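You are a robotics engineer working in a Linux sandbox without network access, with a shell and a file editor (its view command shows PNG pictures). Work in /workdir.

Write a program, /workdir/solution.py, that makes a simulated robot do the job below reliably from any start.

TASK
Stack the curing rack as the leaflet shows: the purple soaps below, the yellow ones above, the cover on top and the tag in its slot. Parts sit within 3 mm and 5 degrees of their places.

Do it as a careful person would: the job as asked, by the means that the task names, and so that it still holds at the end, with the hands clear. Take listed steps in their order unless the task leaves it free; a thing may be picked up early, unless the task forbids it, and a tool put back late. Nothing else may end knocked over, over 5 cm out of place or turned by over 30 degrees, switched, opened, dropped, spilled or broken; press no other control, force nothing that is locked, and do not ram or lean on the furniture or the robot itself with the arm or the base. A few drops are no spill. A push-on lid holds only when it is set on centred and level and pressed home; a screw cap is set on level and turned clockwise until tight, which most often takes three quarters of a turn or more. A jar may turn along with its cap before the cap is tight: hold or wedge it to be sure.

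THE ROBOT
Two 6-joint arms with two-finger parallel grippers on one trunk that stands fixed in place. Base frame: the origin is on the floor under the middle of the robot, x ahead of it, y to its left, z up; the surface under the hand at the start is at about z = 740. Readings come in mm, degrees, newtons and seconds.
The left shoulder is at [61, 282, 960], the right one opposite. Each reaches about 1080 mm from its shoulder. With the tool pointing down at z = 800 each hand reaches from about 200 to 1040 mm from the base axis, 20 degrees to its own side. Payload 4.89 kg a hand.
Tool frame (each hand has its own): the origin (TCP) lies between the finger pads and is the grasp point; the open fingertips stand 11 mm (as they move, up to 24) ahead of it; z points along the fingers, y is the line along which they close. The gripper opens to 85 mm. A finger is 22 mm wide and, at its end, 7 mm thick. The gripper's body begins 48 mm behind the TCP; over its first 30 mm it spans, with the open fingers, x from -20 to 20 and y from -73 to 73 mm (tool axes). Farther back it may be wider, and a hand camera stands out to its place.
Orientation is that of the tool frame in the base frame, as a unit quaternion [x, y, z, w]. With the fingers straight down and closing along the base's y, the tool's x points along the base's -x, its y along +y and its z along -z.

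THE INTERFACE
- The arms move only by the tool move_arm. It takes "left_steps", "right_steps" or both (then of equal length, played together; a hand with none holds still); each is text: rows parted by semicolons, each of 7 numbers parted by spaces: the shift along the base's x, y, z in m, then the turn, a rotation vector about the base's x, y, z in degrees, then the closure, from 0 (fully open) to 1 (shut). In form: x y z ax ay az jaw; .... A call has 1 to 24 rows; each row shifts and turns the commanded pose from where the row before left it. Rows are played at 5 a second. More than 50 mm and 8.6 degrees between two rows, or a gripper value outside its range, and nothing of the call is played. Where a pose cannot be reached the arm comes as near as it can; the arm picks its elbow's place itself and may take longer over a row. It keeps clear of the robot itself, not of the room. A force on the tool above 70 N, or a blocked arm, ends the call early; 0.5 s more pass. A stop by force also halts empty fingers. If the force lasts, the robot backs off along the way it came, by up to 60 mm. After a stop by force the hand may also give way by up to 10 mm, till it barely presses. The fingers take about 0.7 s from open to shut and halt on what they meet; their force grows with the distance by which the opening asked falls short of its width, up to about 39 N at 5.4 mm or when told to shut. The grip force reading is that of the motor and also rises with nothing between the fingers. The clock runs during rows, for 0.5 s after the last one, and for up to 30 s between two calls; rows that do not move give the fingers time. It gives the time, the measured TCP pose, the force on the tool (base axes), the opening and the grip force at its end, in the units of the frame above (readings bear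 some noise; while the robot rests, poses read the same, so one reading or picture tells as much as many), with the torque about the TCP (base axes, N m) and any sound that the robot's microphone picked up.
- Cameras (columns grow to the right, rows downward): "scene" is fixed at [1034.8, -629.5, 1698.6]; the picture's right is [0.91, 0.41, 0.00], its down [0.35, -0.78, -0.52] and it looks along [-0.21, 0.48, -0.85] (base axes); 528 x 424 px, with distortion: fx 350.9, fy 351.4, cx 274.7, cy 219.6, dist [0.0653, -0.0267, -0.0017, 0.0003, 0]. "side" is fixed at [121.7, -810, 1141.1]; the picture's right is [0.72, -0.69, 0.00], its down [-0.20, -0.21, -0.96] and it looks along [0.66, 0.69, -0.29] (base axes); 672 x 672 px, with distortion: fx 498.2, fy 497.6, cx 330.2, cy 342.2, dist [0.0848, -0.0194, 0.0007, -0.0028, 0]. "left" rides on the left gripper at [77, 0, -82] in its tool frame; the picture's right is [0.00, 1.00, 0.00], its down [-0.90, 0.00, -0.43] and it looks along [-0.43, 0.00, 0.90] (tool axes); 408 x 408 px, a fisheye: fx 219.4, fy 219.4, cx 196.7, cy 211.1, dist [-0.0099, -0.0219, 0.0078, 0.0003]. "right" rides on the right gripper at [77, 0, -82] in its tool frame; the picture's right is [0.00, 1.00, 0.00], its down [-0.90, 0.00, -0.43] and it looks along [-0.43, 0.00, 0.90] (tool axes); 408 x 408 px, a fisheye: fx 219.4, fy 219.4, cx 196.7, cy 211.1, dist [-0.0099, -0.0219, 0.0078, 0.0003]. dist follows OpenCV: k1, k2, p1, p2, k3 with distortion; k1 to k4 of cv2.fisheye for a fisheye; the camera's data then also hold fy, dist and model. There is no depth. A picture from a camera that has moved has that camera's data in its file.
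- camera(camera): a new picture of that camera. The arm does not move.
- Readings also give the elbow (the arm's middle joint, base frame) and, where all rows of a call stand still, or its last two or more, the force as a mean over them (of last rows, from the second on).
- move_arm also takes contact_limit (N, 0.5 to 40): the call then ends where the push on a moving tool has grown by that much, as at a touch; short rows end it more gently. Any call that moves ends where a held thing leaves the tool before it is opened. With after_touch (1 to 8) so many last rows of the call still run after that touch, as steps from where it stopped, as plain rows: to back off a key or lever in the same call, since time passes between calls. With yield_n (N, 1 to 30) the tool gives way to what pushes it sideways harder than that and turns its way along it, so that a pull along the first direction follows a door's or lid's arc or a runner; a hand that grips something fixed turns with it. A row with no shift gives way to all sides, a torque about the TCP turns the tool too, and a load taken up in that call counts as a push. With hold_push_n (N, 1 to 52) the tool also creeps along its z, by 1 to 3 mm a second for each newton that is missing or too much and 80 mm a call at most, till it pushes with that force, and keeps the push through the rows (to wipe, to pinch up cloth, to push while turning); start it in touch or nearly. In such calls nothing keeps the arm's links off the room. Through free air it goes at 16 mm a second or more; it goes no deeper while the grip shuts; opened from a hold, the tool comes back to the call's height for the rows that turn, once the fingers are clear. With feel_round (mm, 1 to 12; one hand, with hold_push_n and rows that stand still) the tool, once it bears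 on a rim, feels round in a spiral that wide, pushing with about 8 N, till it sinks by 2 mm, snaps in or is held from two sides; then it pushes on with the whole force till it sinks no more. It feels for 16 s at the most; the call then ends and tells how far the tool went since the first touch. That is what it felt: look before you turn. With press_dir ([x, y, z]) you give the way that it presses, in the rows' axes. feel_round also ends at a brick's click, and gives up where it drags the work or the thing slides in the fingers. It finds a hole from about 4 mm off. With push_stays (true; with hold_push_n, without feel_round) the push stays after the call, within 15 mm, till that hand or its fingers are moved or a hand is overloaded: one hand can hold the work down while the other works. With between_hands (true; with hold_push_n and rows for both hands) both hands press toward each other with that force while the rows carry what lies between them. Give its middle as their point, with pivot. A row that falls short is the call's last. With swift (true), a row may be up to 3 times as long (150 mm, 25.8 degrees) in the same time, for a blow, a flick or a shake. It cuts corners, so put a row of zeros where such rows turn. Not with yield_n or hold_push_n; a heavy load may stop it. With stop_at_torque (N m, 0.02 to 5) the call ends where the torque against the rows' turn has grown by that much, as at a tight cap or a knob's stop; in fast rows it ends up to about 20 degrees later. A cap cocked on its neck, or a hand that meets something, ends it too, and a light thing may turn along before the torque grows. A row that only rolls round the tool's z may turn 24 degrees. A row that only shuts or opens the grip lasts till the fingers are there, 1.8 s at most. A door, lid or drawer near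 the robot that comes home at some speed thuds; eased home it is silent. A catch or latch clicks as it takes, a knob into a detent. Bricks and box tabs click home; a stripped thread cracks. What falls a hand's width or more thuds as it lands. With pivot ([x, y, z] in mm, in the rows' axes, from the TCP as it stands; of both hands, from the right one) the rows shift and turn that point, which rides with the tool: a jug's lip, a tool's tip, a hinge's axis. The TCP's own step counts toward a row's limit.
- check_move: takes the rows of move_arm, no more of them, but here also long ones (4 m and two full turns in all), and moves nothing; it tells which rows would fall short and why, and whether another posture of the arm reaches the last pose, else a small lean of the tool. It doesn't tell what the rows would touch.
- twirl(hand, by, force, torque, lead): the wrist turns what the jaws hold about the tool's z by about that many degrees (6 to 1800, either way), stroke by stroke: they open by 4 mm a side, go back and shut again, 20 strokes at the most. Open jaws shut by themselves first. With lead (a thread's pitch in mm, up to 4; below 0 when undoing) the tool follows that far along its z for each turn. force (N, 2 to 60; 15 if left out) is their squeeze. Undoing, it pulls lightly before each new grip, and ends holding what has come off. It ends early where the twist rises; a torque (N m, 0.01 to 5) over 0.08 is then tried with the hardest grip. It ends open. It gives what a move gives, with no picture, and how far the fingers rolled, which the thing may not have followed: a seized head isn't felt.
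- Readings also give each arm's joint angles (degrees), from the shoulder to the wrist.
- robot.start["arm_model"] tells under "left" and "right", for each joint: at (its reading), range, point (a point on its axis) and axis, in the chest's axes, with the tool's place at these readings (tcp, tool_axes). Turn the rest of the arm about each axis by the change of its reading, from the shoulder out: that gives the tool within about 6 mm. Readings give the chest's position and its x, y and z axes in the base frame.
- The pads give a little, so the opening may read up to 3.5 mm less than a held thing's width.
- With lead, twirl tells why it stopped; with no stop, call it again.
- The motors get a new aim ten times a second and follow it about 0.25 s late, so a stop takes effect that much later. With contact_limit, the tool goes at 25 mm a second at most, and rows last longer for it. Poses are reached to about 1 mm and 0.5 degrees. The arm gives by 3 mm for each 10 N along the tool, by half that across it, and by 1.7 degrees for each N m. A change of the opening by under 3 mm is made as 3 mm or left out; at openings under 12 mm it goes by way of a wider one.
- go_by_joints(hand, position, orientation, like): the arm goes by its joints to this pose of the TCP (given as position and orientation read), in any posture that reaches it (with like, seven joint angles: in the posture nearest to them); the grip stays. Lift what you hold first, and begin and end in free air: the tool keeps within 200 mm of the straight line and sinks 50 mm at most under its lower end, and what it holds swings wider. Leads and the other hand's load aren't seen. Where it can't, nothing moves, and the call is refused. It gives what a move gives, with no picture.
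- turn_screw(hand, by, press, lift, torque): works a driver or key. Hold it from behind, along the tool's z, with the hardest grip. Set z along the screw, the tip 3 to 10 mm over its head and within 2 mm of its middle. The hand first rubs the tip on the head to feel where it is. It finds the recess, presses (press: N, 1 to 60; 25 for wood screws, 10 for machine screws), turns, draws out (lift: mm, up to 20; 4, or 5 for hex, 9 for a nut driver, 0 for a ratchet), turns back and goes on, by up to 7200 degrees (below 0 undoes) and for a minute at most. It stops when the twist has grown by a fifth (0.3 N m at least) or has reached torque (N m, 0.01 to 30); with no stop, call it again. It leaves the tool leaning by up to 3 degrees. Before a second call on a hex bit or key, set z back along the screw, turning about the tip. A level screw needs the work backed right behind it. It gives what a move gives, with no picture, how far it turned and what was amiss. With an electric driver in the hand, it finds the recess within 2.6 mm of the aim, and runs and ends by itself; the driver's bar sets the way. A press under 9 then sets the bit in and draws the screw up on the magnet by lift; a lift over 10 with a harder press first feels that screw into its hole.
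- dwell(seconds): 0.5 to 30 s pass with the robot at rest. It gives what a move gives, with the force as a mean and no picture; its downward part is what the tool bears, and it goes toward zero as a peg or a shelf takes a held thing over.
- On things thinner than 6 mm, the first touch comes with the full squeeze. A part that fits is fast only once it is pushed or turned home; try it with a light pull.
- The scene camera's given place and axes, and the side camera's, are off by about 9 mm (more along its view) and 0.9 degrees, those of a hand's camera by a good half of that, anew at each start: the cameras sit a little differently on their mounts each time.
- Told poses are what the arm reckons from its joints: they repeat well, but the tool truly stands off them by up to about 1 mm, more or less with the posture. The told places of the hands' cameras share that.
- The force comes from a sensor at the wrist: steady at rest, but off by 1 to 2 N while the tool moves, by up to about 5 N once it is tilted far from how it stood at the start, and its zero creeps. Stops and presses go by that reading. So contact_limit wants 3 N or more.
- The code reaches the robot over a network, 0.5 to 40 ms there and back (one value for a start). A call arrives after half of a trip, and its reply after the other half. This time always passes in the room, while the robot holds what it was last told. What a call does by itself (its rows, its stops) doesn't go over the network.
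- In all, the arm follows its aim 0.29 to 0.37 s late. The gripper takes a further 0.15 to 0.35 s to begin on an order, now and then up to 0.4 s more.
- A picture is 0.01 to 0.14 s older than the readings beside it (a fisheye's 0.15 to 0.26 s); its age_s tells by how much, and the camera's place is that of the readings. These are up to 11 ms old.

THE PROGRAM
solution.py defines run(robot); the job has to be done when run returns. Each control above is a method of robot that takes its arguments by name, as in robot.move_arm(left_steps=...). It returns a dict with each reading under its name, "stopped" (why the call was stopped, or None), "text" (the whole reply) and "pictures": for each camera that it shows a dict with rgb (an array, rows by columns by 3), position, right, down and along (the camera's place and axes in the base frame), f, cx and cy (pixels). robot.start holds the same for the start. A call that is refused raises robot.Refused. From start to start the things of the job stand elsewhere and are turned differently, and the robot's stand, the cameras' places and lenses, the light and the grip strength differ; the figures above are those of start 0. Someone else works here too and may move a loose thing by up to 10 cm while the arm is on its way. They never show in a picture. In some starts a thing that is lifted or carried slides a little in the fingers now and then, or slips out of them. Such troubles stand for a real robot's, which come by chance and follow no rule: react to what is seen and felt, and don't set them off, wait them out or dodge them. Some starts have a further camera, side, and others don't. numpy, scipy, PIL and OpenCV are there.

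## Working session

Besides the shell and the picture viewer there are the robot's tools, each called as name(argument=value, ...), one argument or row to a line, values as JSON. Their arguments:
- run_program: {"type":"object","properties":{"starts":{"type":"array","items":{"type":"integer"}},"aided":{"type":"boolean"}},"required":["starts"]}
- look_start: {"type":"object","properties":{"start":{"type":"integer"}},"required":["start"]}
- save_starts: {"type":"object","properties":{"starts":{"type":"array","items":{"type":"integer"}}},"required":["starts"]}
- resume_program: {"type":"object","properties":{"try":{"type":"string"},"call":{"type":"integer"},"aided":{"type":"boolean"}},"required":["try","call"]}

Start 0 reads:
clock: 0.0
left_position: [683.0, 292.1, 999.2]
left_orientation: [-0.001, 1.0, 0.0, 0.0]
left_ft_force: [0.0, 0.0, 0.0]
left_ft_torque: [0.0, 0.0, 0.0]
left_grip_width: 85.3
left_grasp_force: 0.1
left_joint angles: [-0.5, 20.4, 0.0, 87.0, 107.4, 90.0, -0.4]
left_elbow: [208.0, 413.8, 1358.1]
right_position: [682.8, -342.6, 1030.1]
right_orientation: [-0.001, 1.0, 0.0, 0.0]
right_ft_force: [0.0, 0.0, 0.0]
right_ft_torque: [0.0, 0.0, 0.0]
right_grip_width: 85.3
right_grasp_force: 0.1
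right_joint angles: [-5.3, 18.1, 0.0, 85.4, 103.5, 90.0, -5.4]
right_elbow: [192.0, -425.0, 1363.9]
chest position: [0.2, -0.0, 960.1]
chest axes: [[1.0, 0.0004, 0.0], [-0.0004, 1.0, 0.0], [0.0, 0.0, 1.0]]
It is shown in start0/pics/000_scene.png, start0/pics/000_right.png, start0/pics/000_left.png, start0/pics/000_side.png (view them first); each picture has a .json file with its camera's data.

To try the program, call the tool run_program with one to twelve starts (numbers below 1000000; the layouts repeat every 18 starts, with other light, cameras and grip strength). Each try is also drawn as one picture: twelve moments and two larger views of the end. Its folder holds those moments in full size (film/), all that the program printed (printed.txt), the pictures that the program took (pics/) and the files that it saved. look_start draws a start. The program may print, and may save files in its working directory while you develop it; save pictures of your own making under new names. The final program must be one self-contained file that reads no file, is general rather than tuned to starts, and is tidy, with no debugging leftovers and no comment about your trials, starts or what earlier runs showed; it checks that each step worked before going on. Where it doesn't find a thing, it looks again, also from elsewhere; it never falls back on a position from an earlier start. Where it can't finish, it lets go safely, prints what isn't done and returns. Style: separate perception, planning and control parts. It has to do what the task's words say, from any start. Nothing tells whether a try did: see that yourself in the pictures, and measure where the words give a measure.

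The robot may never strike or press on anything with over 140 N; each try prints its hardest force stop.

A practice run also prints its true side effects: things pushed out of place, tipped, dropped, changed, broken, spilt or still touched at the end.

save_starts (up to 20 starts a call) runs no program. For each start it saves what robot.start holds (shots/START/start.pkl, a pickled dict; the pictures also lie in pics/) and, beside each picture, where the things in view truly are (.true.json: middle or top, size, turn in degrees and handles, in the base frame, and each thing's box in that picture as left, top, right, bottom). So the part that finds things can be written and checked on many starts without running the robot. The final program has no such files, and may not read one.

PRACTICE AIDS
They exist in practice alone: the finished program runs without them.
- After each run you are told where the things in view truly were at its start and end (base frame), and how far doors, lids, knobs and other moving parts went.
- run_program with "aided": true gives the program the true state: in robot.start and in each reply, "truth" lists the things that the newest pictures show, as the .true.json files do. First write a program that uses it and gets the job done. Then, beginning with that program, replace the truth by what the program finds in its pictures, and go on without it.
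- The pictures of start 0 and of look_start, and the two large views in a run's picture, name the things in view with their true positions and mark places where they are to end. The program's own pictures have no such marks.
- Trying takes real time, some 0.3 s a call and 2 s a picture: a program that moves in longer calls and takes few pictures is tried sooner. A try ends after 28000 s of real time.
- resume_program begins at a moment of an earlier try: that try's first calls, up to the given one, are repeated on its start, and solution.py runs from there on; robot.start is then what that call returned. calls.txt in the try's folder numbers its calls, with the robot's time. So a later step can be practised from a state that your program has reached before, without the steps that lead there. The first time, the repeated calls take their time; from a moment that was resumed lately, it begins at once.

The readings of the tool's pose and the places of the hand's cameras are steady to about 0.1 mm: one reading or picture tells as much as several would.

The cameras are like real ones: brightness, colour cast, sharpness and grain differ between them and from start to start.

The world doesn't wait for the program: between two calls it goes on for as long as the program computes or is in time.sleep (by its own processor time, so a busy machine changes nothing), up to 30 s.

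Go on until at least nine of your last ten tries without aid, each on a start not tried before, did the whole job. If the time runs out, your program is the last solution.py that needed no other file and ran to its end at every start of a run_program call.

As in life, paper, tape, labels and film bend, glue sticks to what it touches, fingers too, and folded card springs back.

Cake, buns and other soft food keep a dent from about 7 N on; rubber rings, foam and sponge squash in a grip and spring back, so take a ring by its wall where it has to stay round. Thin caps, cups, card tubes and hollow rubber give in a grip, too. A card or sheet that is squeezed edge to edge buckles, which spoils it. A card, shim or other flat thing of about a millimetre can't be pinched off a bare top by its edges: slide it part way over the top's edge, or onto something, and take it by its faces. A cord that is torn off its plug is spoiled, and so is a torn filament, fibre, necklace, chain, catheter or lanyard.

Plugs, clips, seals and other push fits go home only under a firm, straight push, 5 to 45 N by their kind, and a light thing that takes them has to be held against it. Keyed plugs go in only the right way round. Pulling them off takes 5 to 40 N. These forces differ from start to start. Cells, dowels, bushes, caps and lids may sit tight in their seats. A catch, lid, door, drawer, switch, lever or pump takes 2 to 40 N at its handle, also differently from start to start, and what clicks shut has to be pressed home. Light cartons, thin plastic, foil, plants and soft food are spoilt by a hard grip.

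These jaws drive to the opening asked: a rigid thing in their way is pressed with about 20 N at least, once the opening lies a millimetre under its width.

```bash
cd /workdir; ls -laR . | head -50; cat start0/pics/*.json; nproc; free -g; python3 -c "import cv2, scipy, numpy, sys; print(cv2.__version__, scipy.__version__, numpy.__version__, sys.version)"
```

```text
.:
total 16
drwxr-xr-x  4 agent agent 4096 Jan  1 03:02 .
drwxr-xr-x 22 root  root  4096 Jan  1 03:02 ..
drwxr-xr-x  2 agent agent 4096 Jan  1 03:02 pics
drwxr-xr-x  3 agent agent 4096 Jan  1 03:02 start0

./pics:
total 8
drwxr-xr-x 2 agent agent 4096 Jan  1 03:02 .
drwxr-xr-x 4 agent agent 4096 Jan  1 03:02 ..

./start0:
total 12
drwxr-xr-x 3 agent agent 4096 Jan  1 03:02 .
drwxr-xr-x 4 agent agent 4096 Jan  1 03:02 ..
drwxr-xr-x 2 agent agent 4096 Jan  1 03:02 pics

./start0/pics:
total 1476
drwxr-xr-x 2 agent agent   4096 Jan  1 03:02 .
drwxr-xr-x 3 agent agent   4096 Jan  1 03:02 ..
-rw-r--r-- 1 agent agent    267 Jan  1  1970 000_left.json
-rw-r--r-- 1 agent agent 241026 Jan  1  1970 000_left.png
-rw-r--r-- 1 agent agent    269 Jan  1  1970 000_right.json
-rw-r--r-- 1 agent agent 240816 Jan  1  1970 000_right.png
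-rw-r--r-- 1 agent agent    276 Jan  1  1970 000_scene.json
-rw-r--r-- 1 agent agent 377845 Jan  1  1970 000_scene.png
-rw-r--r-- 1 agent agent    275 Jan  1  1970 000_side.json
-rw-r--r-- 1 agent agent 622063 Jan  1  1970 000_side.png
{"position": [606.5, 292.3, 1080.4], "right": [-0.0006, 1.0, 0.0012], "down": [0.9023, 0.0, 0.4312], "along": [0.4312, 0.0014, -0.9023], "f": 219.4, "cx": 196.7, "cy": 211.1, "fy": 219.4, "dist": [-0.0099, -0.0219, 0.0078, 0.0003], "model": "fisheye", "age_s": 0.259}{"position": [606.1, -341.4, 1110.4], "right": [-0.0009, 1.0, 0.001], "down": [0.9024, 0.0003, 0.4308], "along": [0.4308, 0.0013, -0.9024], "f": 219.4, "cx": 196.7, "cy": 211.1, "fy": 219.4, "dist": [-0.0099, -0.0219, 0.0078, 0.0003], "model": "fisheye", "age_s": 0.22}{"position": [1034.8, -629.5, 1698.6], "right": [0.9122, 0.4097, 0.0], "down": [0.3496, -0.7784, -0.5215], "along": [-0.2136, 0.4757, -0.8533], "f": 350.9, "cx": 274.7, "cy": 219.6, "fy": 351.4, "dist": [0.0653, -0.0267, -0.0017, 0.0003, 0], "model": "radial", "age_s": 0.042}{"position": [121.7, -810.0, 1141.1], "right": [0.7226, -0.6912, 0.0], "down": [-0.202, -0.2111, -0.9564], "along": [0.6611, 0.6911, -0.2922], "f": 498.2, "cx": 330.2, "cy": 342.2, "fy": 497.6, "dist": [0.0848, -0.0194, 0.0007, -0.0028, 0], "model": "radial", "age_s": 0.031}2
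               total        used        free      shared  buff/cache   available
Mem:               3           0           3           0           0           3
Swap:              0           0           0
4.12.0 1.16.1 2.3.5 3.13.15 (main, Aug  5 2026, 12:25:43) [GCC 15.3.0]
```

View /workdir/start0/pics/000_scene.png

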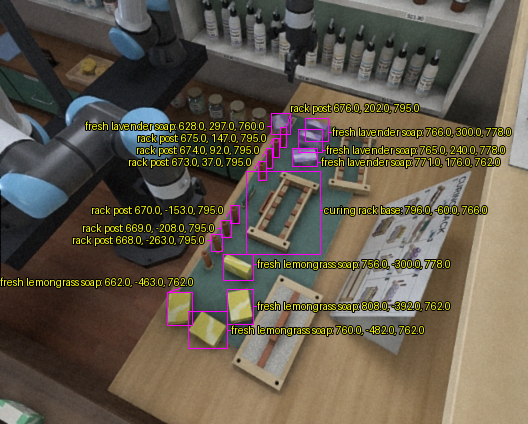

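View /workdir/start0/pics/000_right.png

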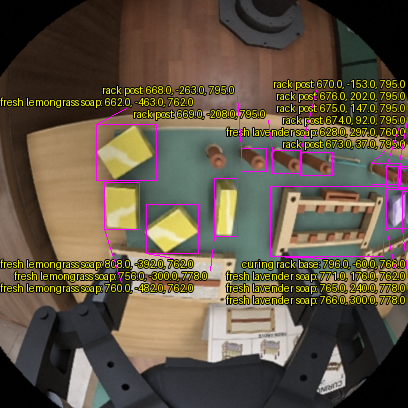

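View /workdir/start0/pics/000_left.png

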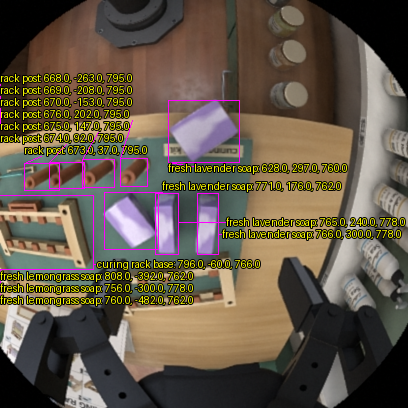

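View /workdir/start0/pics/000_side.png

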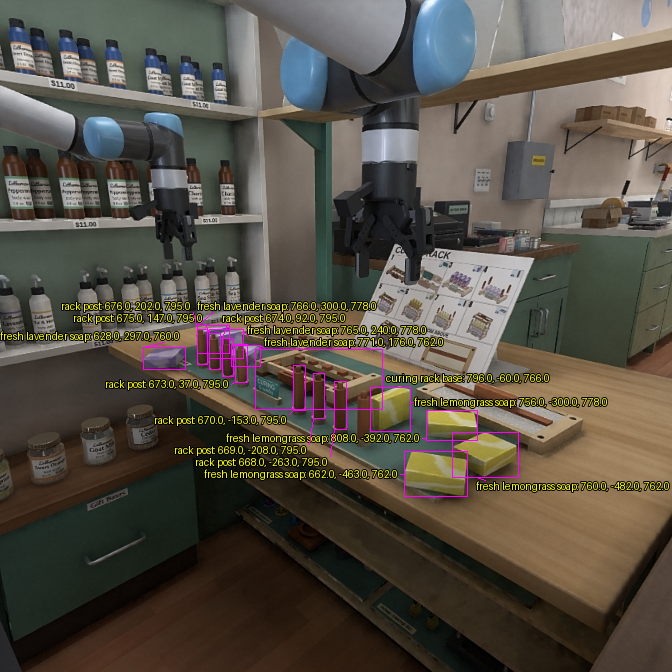

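save_starts(
  starts=[0,1,2,3,4,5,6,7,8,9,10,11,12,13,14,15,16,17],
)

```text
shots/0: start.pkl, pics/000_scene.true.json, pics/000_right.true.json, pics/000_left.true.json, pics/000_side.true.json
shots/1: start.pkl, pics/000_scene.true.json, pics/000_right.true.json, pics/000_left.true.json, pics/000_side.true.json
shots/2: start.pkl, pics/000_scene.true.json, pics/000_right.true.json, pics/000_left.true.json, pics/000_side.true.json
shots/3: start.pkl, pics/000_scene.true.json, pics/000_right.true.json, pics/000_left.true.json, pics/000_side.true.json
shots/4: start.pkl, pics/000_scene.true.json, pics/000_right.true.json, pics/000_left.true.json, pics/000_side.true.json
shots/5: start.pkl, pics/000_scene.true.json, pics/000_right.true.json, pics/000_left.true.json, pics/000_side.true.json
shots/6: start.pkl, pics/000_scene.true.json, pics/000_right.true.json, pics/000_left.true.json, pics/000_side.true.json
shots/7: start.pkl, pics/000_scene.true.json, pics/000_right.true.json, pics/000_left.true.json, pics/000_side.true.json
shots/8: start.pkl, pics/000_scene.true.json, pics/000_right.true.json, pics/000_left.true.json, pics/000_side.true.json
shots/9: start.pkl, pics/000_scene.true.json, pics/000_right.true.json, pics/000_left.true.json, pics/000_side.true.json
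shots/10: start.pkl, pics/000_scene.true.json, pics/000_right.true.json, pics/000_left.true.json, pics/000_side.true.json
shots/11: start.pkl, pics/000_scene.true.json, pics/000_right.true.json, pics/000_left.true.json, pics/000_side.true.json
shots/12: start.pkl, pics/000_scene.true.json, pics/000_right.true.json, pics/000_left.true.json, pics/000_side.true.json
shots/13: start.pkl, pics/000_scene.true.json, pics/000_right.true.json, pics/000_left.true.json, pics/000_side.true.json
shots/14: start.pkl, pics/000_scene.true.json, pics/000_right.true.json, pics/000_left.true.json, pics/000_side.true.json
shots/15: start.pkl, pics/000_scene.true.json, pics/000_right.true.json, pics/000_left.true.json, pics/000_side.true.json
shots/16: start.pkl, pics/000_scene.true.json, pics/000_right.true.json, pics/000_left.true.json, pics/000_side.true.json
shots/17: start.pkl, pics/000_scene.true.json, pics/000_right.true.json, pics/000_left.true.json, pics/000_side.true.json
```

```bash
cd /workdir; ls shots/0 shots/0/pics; for c in scene right left side; do echo $c; cat shots/0/pics/000_$c.true.json; echo; done; python3 -c "
import pickle
d=pickle.load(open('shots/0/start.pkl','rb'))
for k,v in d.items():
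    if k=='pictures':
        for c,p in v.items(): print(c,{a:(b.shape if a=='rgb' else b) for a,b in p.items()})
    else: print(k,v)
"
```

```text
shots/0:
pics
start.pkl

shots/0/pics:
000_left.json
000_left.png
000_left.true.json
000_right.json
000_right.png
000_right.true.json
000_scene.json
000_scene.png
000_scene.true.json
000_side.json
000_side.png
000_side.true.json
scene
{"time_s": 0.0, "things": [{"name": "curing rack base", "centre": [796.0, -60.0, 766.0], "size": [260.0, 136.0, 34.0], "yaw": -91.0, "tilt": 0, "foot_top_z": [749.0, 783.0], "box": [246, 171, 320, 254]}, {"name": "fresh lavender soap", "centre": [771.0, 176.0, 762.0], "size": [26.0, 80.0, 58.0], "yaw": -179.0, "tilt": 90, "foot_top_z": [749.0, 775.0], "box": [292, 148, 317, 166]}, {"name": "rack post", "centre": [673.0, 37.0, 795.0], "size": [20.0, 20.0, 92.0], "yaw": -91.0, "tilt": 0, "foot_top_z": [749.0, 841.0], "box": [258, 161, 266, 180]}, {"name": "fresh lavender soap", "centre": [628.0, 297.0, 760.0], "size": [26.0, 80.0, 58.0], "yaw": 179.0, "tilt": 79, "foot_top_z": [737.0, 783.0], "box": [271, 113, 290, 134]}, {"name": "rack post", "centre": [674.0, 92.0, 795.0], "size": [20.0, 20.0, 92.0], "yaw": -91.0, "tilt": 0, "foot_top_z": [749.0, 841.0], "box": [266, 148, 272, 168]}, {"name": "fresh lavender soap", "centre": [765.0, 240.0, 778.0], "size": [26.0, 80.0, 58.0], "yaw": -90.0, "tilt": 0, "foot_top_z": [749.0, 807.0], "box": [298, 129, 322, 152]}, {"name": "rack post", "centre": [675.0, 147.0, 795.0], "size": [20.0, 20.0, 92.0], "yaw": -91.0, "tilt": 0, "foot_top_z": [749.0, 841.0], "box": [273, 138, 279, 157]}, {"name": "fresh lavender soap", "centre": [766.0, 300.0, 778.0], "size": [26.0, 80.0, 58.0], "yaw": -94.0, "tilt": 0, "foot_top_z": [749.0, 807.0], "box": [305, 118, 328, 141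]}, {"name": "rack post", "centre": [676.0, 202.0, 795.0], "size": [20.0, 20.0, 92.0], "yaw": -91.0, "tilt": 0, "foot_top_z": [749.0, 841.0], "box": [280, 127, 286, 147]}, {"name": "fresh lemongrass soap", "centre": [808.0, -392.0, 762.0], "size": [26.0, 80.0, 58.0], "yaw": -179.0, "tilt": 90, "foot_top_z": [749.0, 775.0], "box": [227, 289, 253, 324]}, {"name": "rack post", "centre": [670.0, -153.0, 795.0], "size": [20.0, 20.0, 92.0], "yaw": -91.0, "tilt": 0, "foot_top_z": [749.0, 841.0], "box": [230, 205, 239, 223]}, {"name": "fresh lemongrass soap", "centre": [756.0, -300.0, 778.0], "size": [26.0, 80.0, 58.0], "yaw": -93.0, "tilt": 0, "foot_top_z": [749.0, 807.0], "box": [223, 254, 253, 280]}, {"name": "rack post", "centre": [669.0, -208.0, 795.0], "size": [20.0, 20.0, 92.0], "yaw": -91.0, "tilt": 0, "foot_top_z": [749.0, 841.0], "box": [221, 220, 231, 237]}, {"name": "fresh lemongrass soap", "centre": [662.0, -463.0, 762.0], "size": [26.0, 80.0, 58.0], "yaw": 178.0, "tilt": 90, "foot_top_z": [749.0, 775.0], "box": [167, 292, 192, 325]}, {"name": "rack post", "centre": [668.0, -263.0, 795.0], "size": [20.0, 20.0, 92.0], "yaw": -91.0, "tilt": 0, "foot_top_z": [749.0, 841.0], "box": [211, 234, 222, 251]}, {"name": "fresh lemongrass soap", "centre": [760.0, -482.0, 762.0], "size": [26.0, 80.0, 58.0], "yaw": -95.0, "tilt": 90, "foot_top_z": [749.0, 775.0], "box": [188, 311, 227, 348]}]}
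right
{"time_s": 0.0, "things": [{"name": "curing rack base", "centre": [796.0, -60.0, 766.0], "size": [260.0, 136.0, 34.0], "yaw": -91.0, "tilt": 0, "foot_top_z": [749.0, 783.0], "box": [270, 186, 383, 256]}, {"name": "fresh lavender soap", "centre": [771.0, 176.0, 762.0], "size": [26.0, 80.0, 58.0], "yaw": -179.0, "tilt": 90, "foot_top_z": [749.0, 775.0], "box": [386, 189, 405, 228]}, {"name": "rack post", "centre": [673.0, 37.0, 795.0], "size": [20.0, 20.0, 92.0], "yaw": -91.0, "tilt": 0, "foot_top_z": [749.0, 841.0], "box": [371, 163, 400, 184]}, {"name": "fresh lavender soap", "centre": [628.0, 297.0, 760.0], "size": [26.0, 80.0, 58.0], "yaw": 179.0, "tilt": 79, "foot_top_z": [737.0, 783.0], "box": [414, 140, 436, 181]}, {"name": "rack post", "centre": [674.0, 92.0, 795.0], "size": [20.0, 20.0, 92.0], "yaw": -91.0, "tilt": 0, "foot_top_z": [749.0, 841.0], "box": [386, 166, 413, 187]}, {"name": "fresh lavender soap", "centre": [765.0, 240.0, 778.0], "size": [26.0, 80.0, 58.0], "yaw": -90.0, "tilt": 0, "foot_top_z": [749.0, 807.0], "box": [402, 191, 424, 228]}, {"name": "rack post", "centre": [675.0, 147.0, 795.0], "size": [20.0, 20.0, 92.0], "yaw": -91.0, "tilt": 0, "foot_top_z": [749.0, 841.0], "box": [398, 168, 423, 188]}, {"name": "fresh lavender soap", "centre": [766.0, 300.0, 778.0], "size": [26.0, 80.0, 58.0], "yaw": -94.0, "tilt": 0, "foot_top_z": [749.0, 807.0], "box": [416, 193, 432, 227]}, {"name": "rack post", "centre": [676.0, 202.0, 795.0], "size": [20.0, 20.0, 92.0], "yaw": -91.0, "tilt": 0, "foot_top_z": [749.0, 841.0], "box": [408, 172, 431, 190]}, {"name": "fresh lemongrass soap", "centre": [808.0, -392.0, 762.0], "size": [26.0, 80.0, 58.0], "yaw": -179.0, "tilt": 90, "foot_top_z": [749.0, 775.0], "box": [146, 204, 198, 253]}, {"name": "rack post", "centre":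 [670.0, -153.0, 795.0], "size": [20.0, 20.0, 92.0], "yaw": -91.0, "tilt": 0, "foot_top_z": [749.0, 841.0], "box": [300, 152, 332, 175]}, {"name": "fresh lemongrass soap", "centre": [756.0, -300.0, 778.0], "size": [26.0, 80.0, 58.0], "yaw": -93.0, "tilt": 0, "foot_top_z": [749.0, 807.0], "box": [214, 178, 237, 236]}, {"name": "rack post", "centre": [669.0, -208.0, 795.0], "size": [20.0, 20.0, 92.0], "yaw": -91.0, "tilt": 0, "foot_top_z": [749.0, 841.0], "box": [272, 150, 301, 173]}, {"name": "fresh lemongrass soap", "centre": [662.0, -463.0, 762.0], "size": [26.0, 80.0, 58.0], "yaw": 178.0, "tilt": 90, "foot_top_z": [749.0, 775.0], "box": [96, 124, 156, 180]}, {"name": "rack post", "centre": [668.0, -263.0, 795.0], "size": [20.0, 20.0, 92.0], "yaw": -91.0, "tilt": 0, "foot_top_z": [749.0, 841.0], "box": [241, 148, 266, 171]}, {"name": "fresh lemongrass soap", "centre": [760.0, -482.0, 762.0], "size": [26.0, 80.0, 58.0], "yaw": -95.0, "tilt": 90, "foot_top_z": [749.0, 775.0], "box": [104, 182, 139, 229]}]}
left
{"time_s": 0.0, "things": [{"name": "curing rack base", "centre": [796.0, -60.0, 766.0], "size": [260.0, 136.0, 34.0], "yaw": -91.0, "tilt": 0, "foot_top_z": [749.0, 783.0], "box": [-12, 195, 93, 269]}, {"name": "fresh lavender soap", "centre": [771.0, 176.0, 762.0], "size": [26.0, 80.0, 58.0], "yaw": -179.0, "tilt": 90, "foot_top_z": [749.0, 775.0], "box": [104, 192, 158, 249]}, {"name": "rack post", "centre": [673.0, 37.0, 795.0], "size": [20.0, 20.0, 92.0], "yaw": -91.0, "tilt": 0, "foot_top_z": [749.0, 841.0], "box": [24, 163, 59, 190]}, {"name": "fresh lavender soap", "centre": [628.0, 297.0, 760.0], "size": [26.0, 80.0, 58.0], "yaw": 179.0, "tilt": 79, "foot_top_z": [737.0, 783.0], "box": [168, 100, 239, 162]}, {"name": "rack post", "centre": [674.0, 92.0, 795.0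], "size": [20.0, 20.0, 92.0], "yaw": -91.0, "tilt": 0, "foot_top_z": [749.0, 841.0], "box": [49, 162, 84, 188]}, {"name": "fresh lavender soap", "centre": [765.0, 240.0, 778.0], "size": [26.0, 80.0, 58.0], "yaw": -90.0, "tilt": 0, "foot_top_z": [749.0, 807.0], "box": [155, 193, 178, 254]}, {"name": "rack post", "centre": [675.0, 147.0, 795.0], "size": [20.0, 20.0, 92.0], "yaw": -91.0, "tilt": 0, "foot_top_z": [749.0, 841.0], "box": [82, 159, 114, 187]}, {"name": "fresh lavender soap", "centre": [766.0, 300.0, 778.0], "size": [26.0, 80.0, 58.0], "yaw": -94.0, "tilt": 0, "foot_top_z": [749.0, 807.0], "box": [197, 193, 218, 254]}, {"name": "rack post", "centre": [676.0, 202.0, 795.0], "size": [20.0, 20.0, 92.0], "yaw": -91.0, "tilt": 0, "foot_top_z": [749.0, 841.0], "box": [120, 158, 147, 186]}, {"name": "fresh lemongrass soap", "centre": [808.0, -392.0, 762.0], "size": [26.0, 80.0, 58.0], "yaw": -179.0, "tilt": 90, "foot_top_z": [749.0, 775.0], "box": [-39, 217, -22, 244]}, {"name": "rack post", "centre": [670.0, -153.0, 795.0], "size": [20.0, 20.0, 92.0], "yaw": -91.0, "tilt": 0, "foot_top_z": [749.0, 841.0], "box": [-31, 172, -2, 194]}, {"name": "fresh lemongrass soap", "centre": [756.0, -300.0, 778.0], "size": [26.0, 80.0, 58.0], "yaw": -93.0, "tilt": 0, "foot_top_z": [749.0, 807.0], "box": [-39, 196, -14, 236]}, {"name": "rack post", "centre": [669.0, -208.0, 795.0], "size": [20.0, 20.0, 92.0], "yaw": -91.0, "tilt": 0, "foot_top_z": [749.0, 841.0], "box": [-40, 174, -14, 195]}, {"name": "fresh lemongrass soap", "centre": [662.0, -463.0, 762.0], "size": [26.0, 80.0, 58.0], "yaw": 178.0, "tilt": 90, "foot_top_z": [749.0, 775.0]}, {"name": "rack post", "centre": [668.0, -263.0, 795.0], "size": [20.0, 20.0, 92.0], "yaw": -91.0, "tilt": 0, "foot_top_z": [749.0, 841.0], "box":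 [-44, 176, -25, 195]}, {"name": "fresh lemongrass soap", "centre": [760.0, -482.0, 762.0], "size": [26.0, 80.0, 58.0], "yaw": -95.0, "tilt": 90, "foot_top_z": [749.0, 775.0], "box": [-44, 201, -37, 228]}]}
side
{"time_s": 0.0, "things": [{"name": "curing rack base", "centre": [796.0, -60.0, 766.0], "size": [260.0, 136.0, 34.0], "yaw": -91.0, "tilt": 0, "foot_top_z": [749.0, 783.0], "box": [255, 349, 382, 409]}, {"name": "fresh lavender soap", "centre": [771.0, 176.0, 762.0], "size": [26.0, 80.0, 58.0], "yaw": -179.0, "tilt": 90, "foot_top_z": [749.0, 775.0], "box": [231, 345, 260, 366]}, {"name": "rack post", "centre": [673.0, 37.0, 795.0], "size": [20.0, 20.0, 92.0], "yaw": -91.0, "tilt": 0, "foot_top_z": [749.0, 841.0], "box": [235, 344, 247, 382]}, {"name": "fresh lavender soap", "centre": [628.0, 297.0, 760.0], "size": [26.0, 80.0, 58.0], "yaw": 179.0, "tilt": 79, "foot_top_z": [737.0, 783.0], "box": [143, 347, 185, 369]}, {"name": "rack post", "centre": [674.0, 92.0, 795.0], "size": [20.0, 20.0, 92.0], "yaw": -91.0, "tilt": 0, "foot_top_z": [749.0, 841.0], "box": [222, 338, 233, 376]}, {"name": "fresh lavender soap", "centre": [765.0, 240.0, 778.0], "size": [26.0, 80.0, 58.0], "yaw": -90.0, "tilt": 0, "foot_top_z": [749.0, 807.0], "box": [209, 329, 243, 358]}, {"name": "rack post", "centre": [675.0, 147.0, 795.0], "size": [20.0, 20.0, 92.0], "yaw": -91.0, "tilt": 0, "foot_top_z": [749.0, 841.0], "box": [209, 333, 220, 369]}, {"name": "fresh lavender soap", "centre": [766.0, 300.0, 778.0], "size": [26.0, 80.0, 58.0], "yaw": -94.0, "tilt": 0, "foot_top_z": [749.0, 807.0], "box": [197, 325, 229, 353]}, {"name": "rack post", "centre": [676.0, 202.0, 795.0], "size": [20.0, 20.0, 92.0], "yaw": -91.0, "tilt": 0, "foot_top_z": [749.0, 841.0], "box": [197, 329, 207, 364]},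 {"name": "fresh lemongrass soap", "centre": [808.0, -392.0, 762.0], "size": [26.0, 80.0, 58.0], "yaw": -179.0, "tilt": 90, "foot_top_z": [749.0, 775.0], "box": [426, 410, 477, 440]}, {"name": "rack post", "centre": [670.0, -153.0, 795.0], "size": [20.0, 20.0, 92.0], "yaw": -91.0, "tilt": 0, "foot_top_z": [749.0, 841.0], "box": [293, 365, 305, 410]}, {"name": "fresh lemongrass soap", "centre": [756.0, -300.0, 778.0], "size": [26.0, 80.0, 58.0], "yaw": -93.0, "tilt": 0, "foot_top_z": [749.0, 807.0], "box": [370, 387, 410, 431]}, {"name": "rack post", "centre": [669.0, -208.0, 795.0], "size": [20.0, 20.0, 92.0], "yaw": -91.0, "tilt": 0, "foot_top_z": [749.0, 841.0], "box": [313, 373, 324, 418]}, {"name": "fresh lemongrass soap", "centre": [662.0, -463.0, 762.0], "size": [26.0, 80.0, 58.0], "yaw": 178.0, "tilt": 90, "foot_top_z": [749.0, 775.0], "box": [404, 451, 467, 496]}, {"name": "rack post", "centre": [668.0, -263.0, 795.0], "size": [20.0, 20.0, 92.0], "yaw": -91.0, "tilt": 0, "foot_top_z": [749.0, 841.0], "box": [334, 381, 346, 429]}, {"name": "fresh lemongrass soap", "centre": [760.0, -482.0, 762.0], "size": [26.0, 80.0, 58.0], "yaw": -95.0, "tilt": 90, "foot_top_z": [749.0, 775.0], "box": [452, 432, 518, 477]}]}
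stopped None
text clock: 0.0
left_position: [683.0, 292.1, 999.2]
left_orientation: [-0.001, 1.0, 0.0, 0.0]
left_ft_force: [0.0, 0.0, 0.0]
left_ft_torque: [0.0, 0.0, 0.0]
left_grip_width: 85.3
left_grasp_force: 0.1
left_joint angles: [-0.5, 20.4, 0.0, 87.0, 107.4, 90.0, -0.4]
left_elbow: [208.0, 413.8, 1358.1]
right_position: [682.8, -342.6, 1030.1]
right_orientation: [-0.001, 1.0, 0.0, 0.0]
right_ft_force: [0.0, 0.0, 0.0]
right_ft_torque: [0.0, 0.0, 0.0]
right_grip_width: 85.3
right_grasp_force: 0.1
right_joint angles: [-5.3, 18.1, 0.0, 85.4, 103.5, 90.0, -5.4]
right_elbow: [192.0, -425.0, 1363.9]
chest position: [0.2, -0.0, 960.1]
chest axes: [[1.0, 0.0004, 0.0], [-0.0004, 1.0, 0.0], [0.0, 0.0, 1.0]]
clock 0.0
left_position [683.0, 292.1, 999.2]
left_orientation [-0.001, 1.0, 0.0, 0.0]
left_ft_force [0.0, 0.0, 0.0]
left_ft_torque [0.0, 0.0, 0.0]
left_grip_width 85.3
left_grasp_force 0.1
left_joint angles [-0.5, 20.4, 0.0, 87.0, 107.4, 90.0, -0.4]
left_elbow [208.0, 413.8, 1358.1]
right_position [682.8, -342.6, 1030.1]
right_orientation [-0.001, 1.0, 0.0, 0.0]
right_ft_force [0.0, 0.0, 0.0]
right_ft_torque [0.0, 0.0, 0.0]
right_grip_width 85.3
right_grasp_force 0.1
right_joint angles [-5.3, 18.1, 0.0, 85.4, 103.5, 90.0, -5.4]
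right_elbow [192.0, -425.0, 1363.9]
chest position [0.2, -0.0, 960.1]
chest axes [[1.0, 0.0004, 0.0], [-0.0004, 1.0, 0.0], [0.0, 0.0, 1.0]]
scene {'position': array([1034.8, -629.5, 1698.6]), 'right': array([0.9122, 0.4097, 0.    ]), 'down': array([ 0.3496, -0.7784, -0.5215]), 'along': array([-0.2136,  0.4757, -0.8533]), 'f': 350.9, 'cx': 274.7, 'cy': 219.6, 'fy': 351.4, 'dist': array([ 0.0653, -0.0267, -0.0017,  0.0003,  0.    ]), 'model': 'radial', 'age_s': 0.042, 'rgb': (424, 528, 3)}
right {'position': array([ 606.1, -341.4, 1110.4]), 'right': array([-9.e-04,  1.e+00,  1.e-03]), 'down': array([9.024e-01, 3.000e-04, 4.308e-01]), 'along': array([ 0.4308,  0.0013, -0.9024]), 'f': 219.4, 'cx': 196.7, 'cy': 211.1, 'fy': 219.4, 'dist': array([-0.0099, -0.0219,  0.0078,  0.0003]), 'model': 'fisheye', 'age_s': 0.22, 'rgb': (408, 408, 3)}
left {'position': array([ 606.5,  292.3, 1080.4]), 'right': array([-6.0e-04,  1.0e+00,  1.2e-03]), 'down': array([0.9023, 0.    , 0.4312]), 'along': array([ 0.4312,  0.0014, -0.9023]), 'f': 219.4, 'cx': 196.7, 'cy': 211.1, 'fy': 219.4, 'dist': array([-0.0099, -0.0219,  0.0078,  0.0003]), 'model': 'fisheye', 'age_s': 0.259, 'rgb': (408, 408, 3)}
side {'position': array([ 121.7, -810. , 1141.1]), 'right': array([ 0.7226, -0.6912,  0.    ]), 'down': array([-0.202 , -0.2111, -0.9564]), 'along': array([ 0.6611,  0.6911, -0.2922]), 'f': 498.2, 'cx': 330.2, 'cy': 342.2, 'fy': 497.6, 'dist': array([ 0.0848, -0.0194,  0.0007, -0.0028,  0.    ]), 'model': 'radial', 'age_s': 0.031, 'rgb': (672, 672, 3)}
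arm_model {'left': {'at': [-0.51, 20.38, 0.0, 87.0, 107.38, 90.03, -0.44], 'range': [[-170.0, 170.0], [-95.0, 112.0], [0.0, 0.0], [2.0, 164.0], [-66.0, 273.0], [-170.0, 170.0], [-175.0, 175.0]], 'point': [[60.0, 420.0, 0.0], [61.2, 282.0, 0.0], [61.2, 282.0, 0.0], [208.1, 414.3, 398.4], [582.2, 417.7, 281.3], [583.3, 290.7, 281.3], [683.3, 291.6, 181.3]], 'axis': [[0.0, 0.0, -1.0], [-0.0089, 1.0, 0.0], [0.0, 0.0, 0.0], [-0.0089, 1.0, 0.0], [0.0089, -1.0, 0.0], [1.0, 0.0089, 0.0], [0.0, -0.0006, 1.0]], 'slides': [False, False, False, False, False, False, False], 'tcp': [683.3, 291.7, 39.2], 'tool_axes': [[-1.0, -0.0013, 0.0], [-0.0013, 1.0, 0.0006], [0.0, 0.0006, -1.0]]}, 'right': {'at': [-5.29, 18.1, 0.0, 85.44, 103.51, 89.99, -5.37], 'range': [[-170.0, 170.0], [-95.0, 112.0], [0.0, 0.0], [2.0, 164.0], [-66.0, 273.0], [-170.0, 170.0], [-175.0, 175.0]], 'point': [[60.0, -420.0, 0.0], [72.7, -282.6, 0.0], [72.7, -282.6, 0.0], [192.1, -425.2, 404.0], [571.6, -460.3, 312.2], [583.3, -333.8, 312.2], [682.8, -343.0, 212.2]], 'axis': [[0.0, 0.0, 1.0], [0.0921, 0.9957, 0.0], [0.0, 0.0, 0.0], [0.0921, 0.9957, 0.0], [-0.0921, -0.9957, 0.0], [-0.9957, 0.0921, 0.0004], [-0.0004, 0.0002, -1.0]], 'slides': [False, False, False, False, False, False, False], 'tcp': [682.8, -343.0, 70.2], 'tool_axes': [[-1.0, -0.0015, 0.0004], [-0.0015, 1.0, 0.0002], [-0.0004, 0.0002, -1.0]]}}
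```

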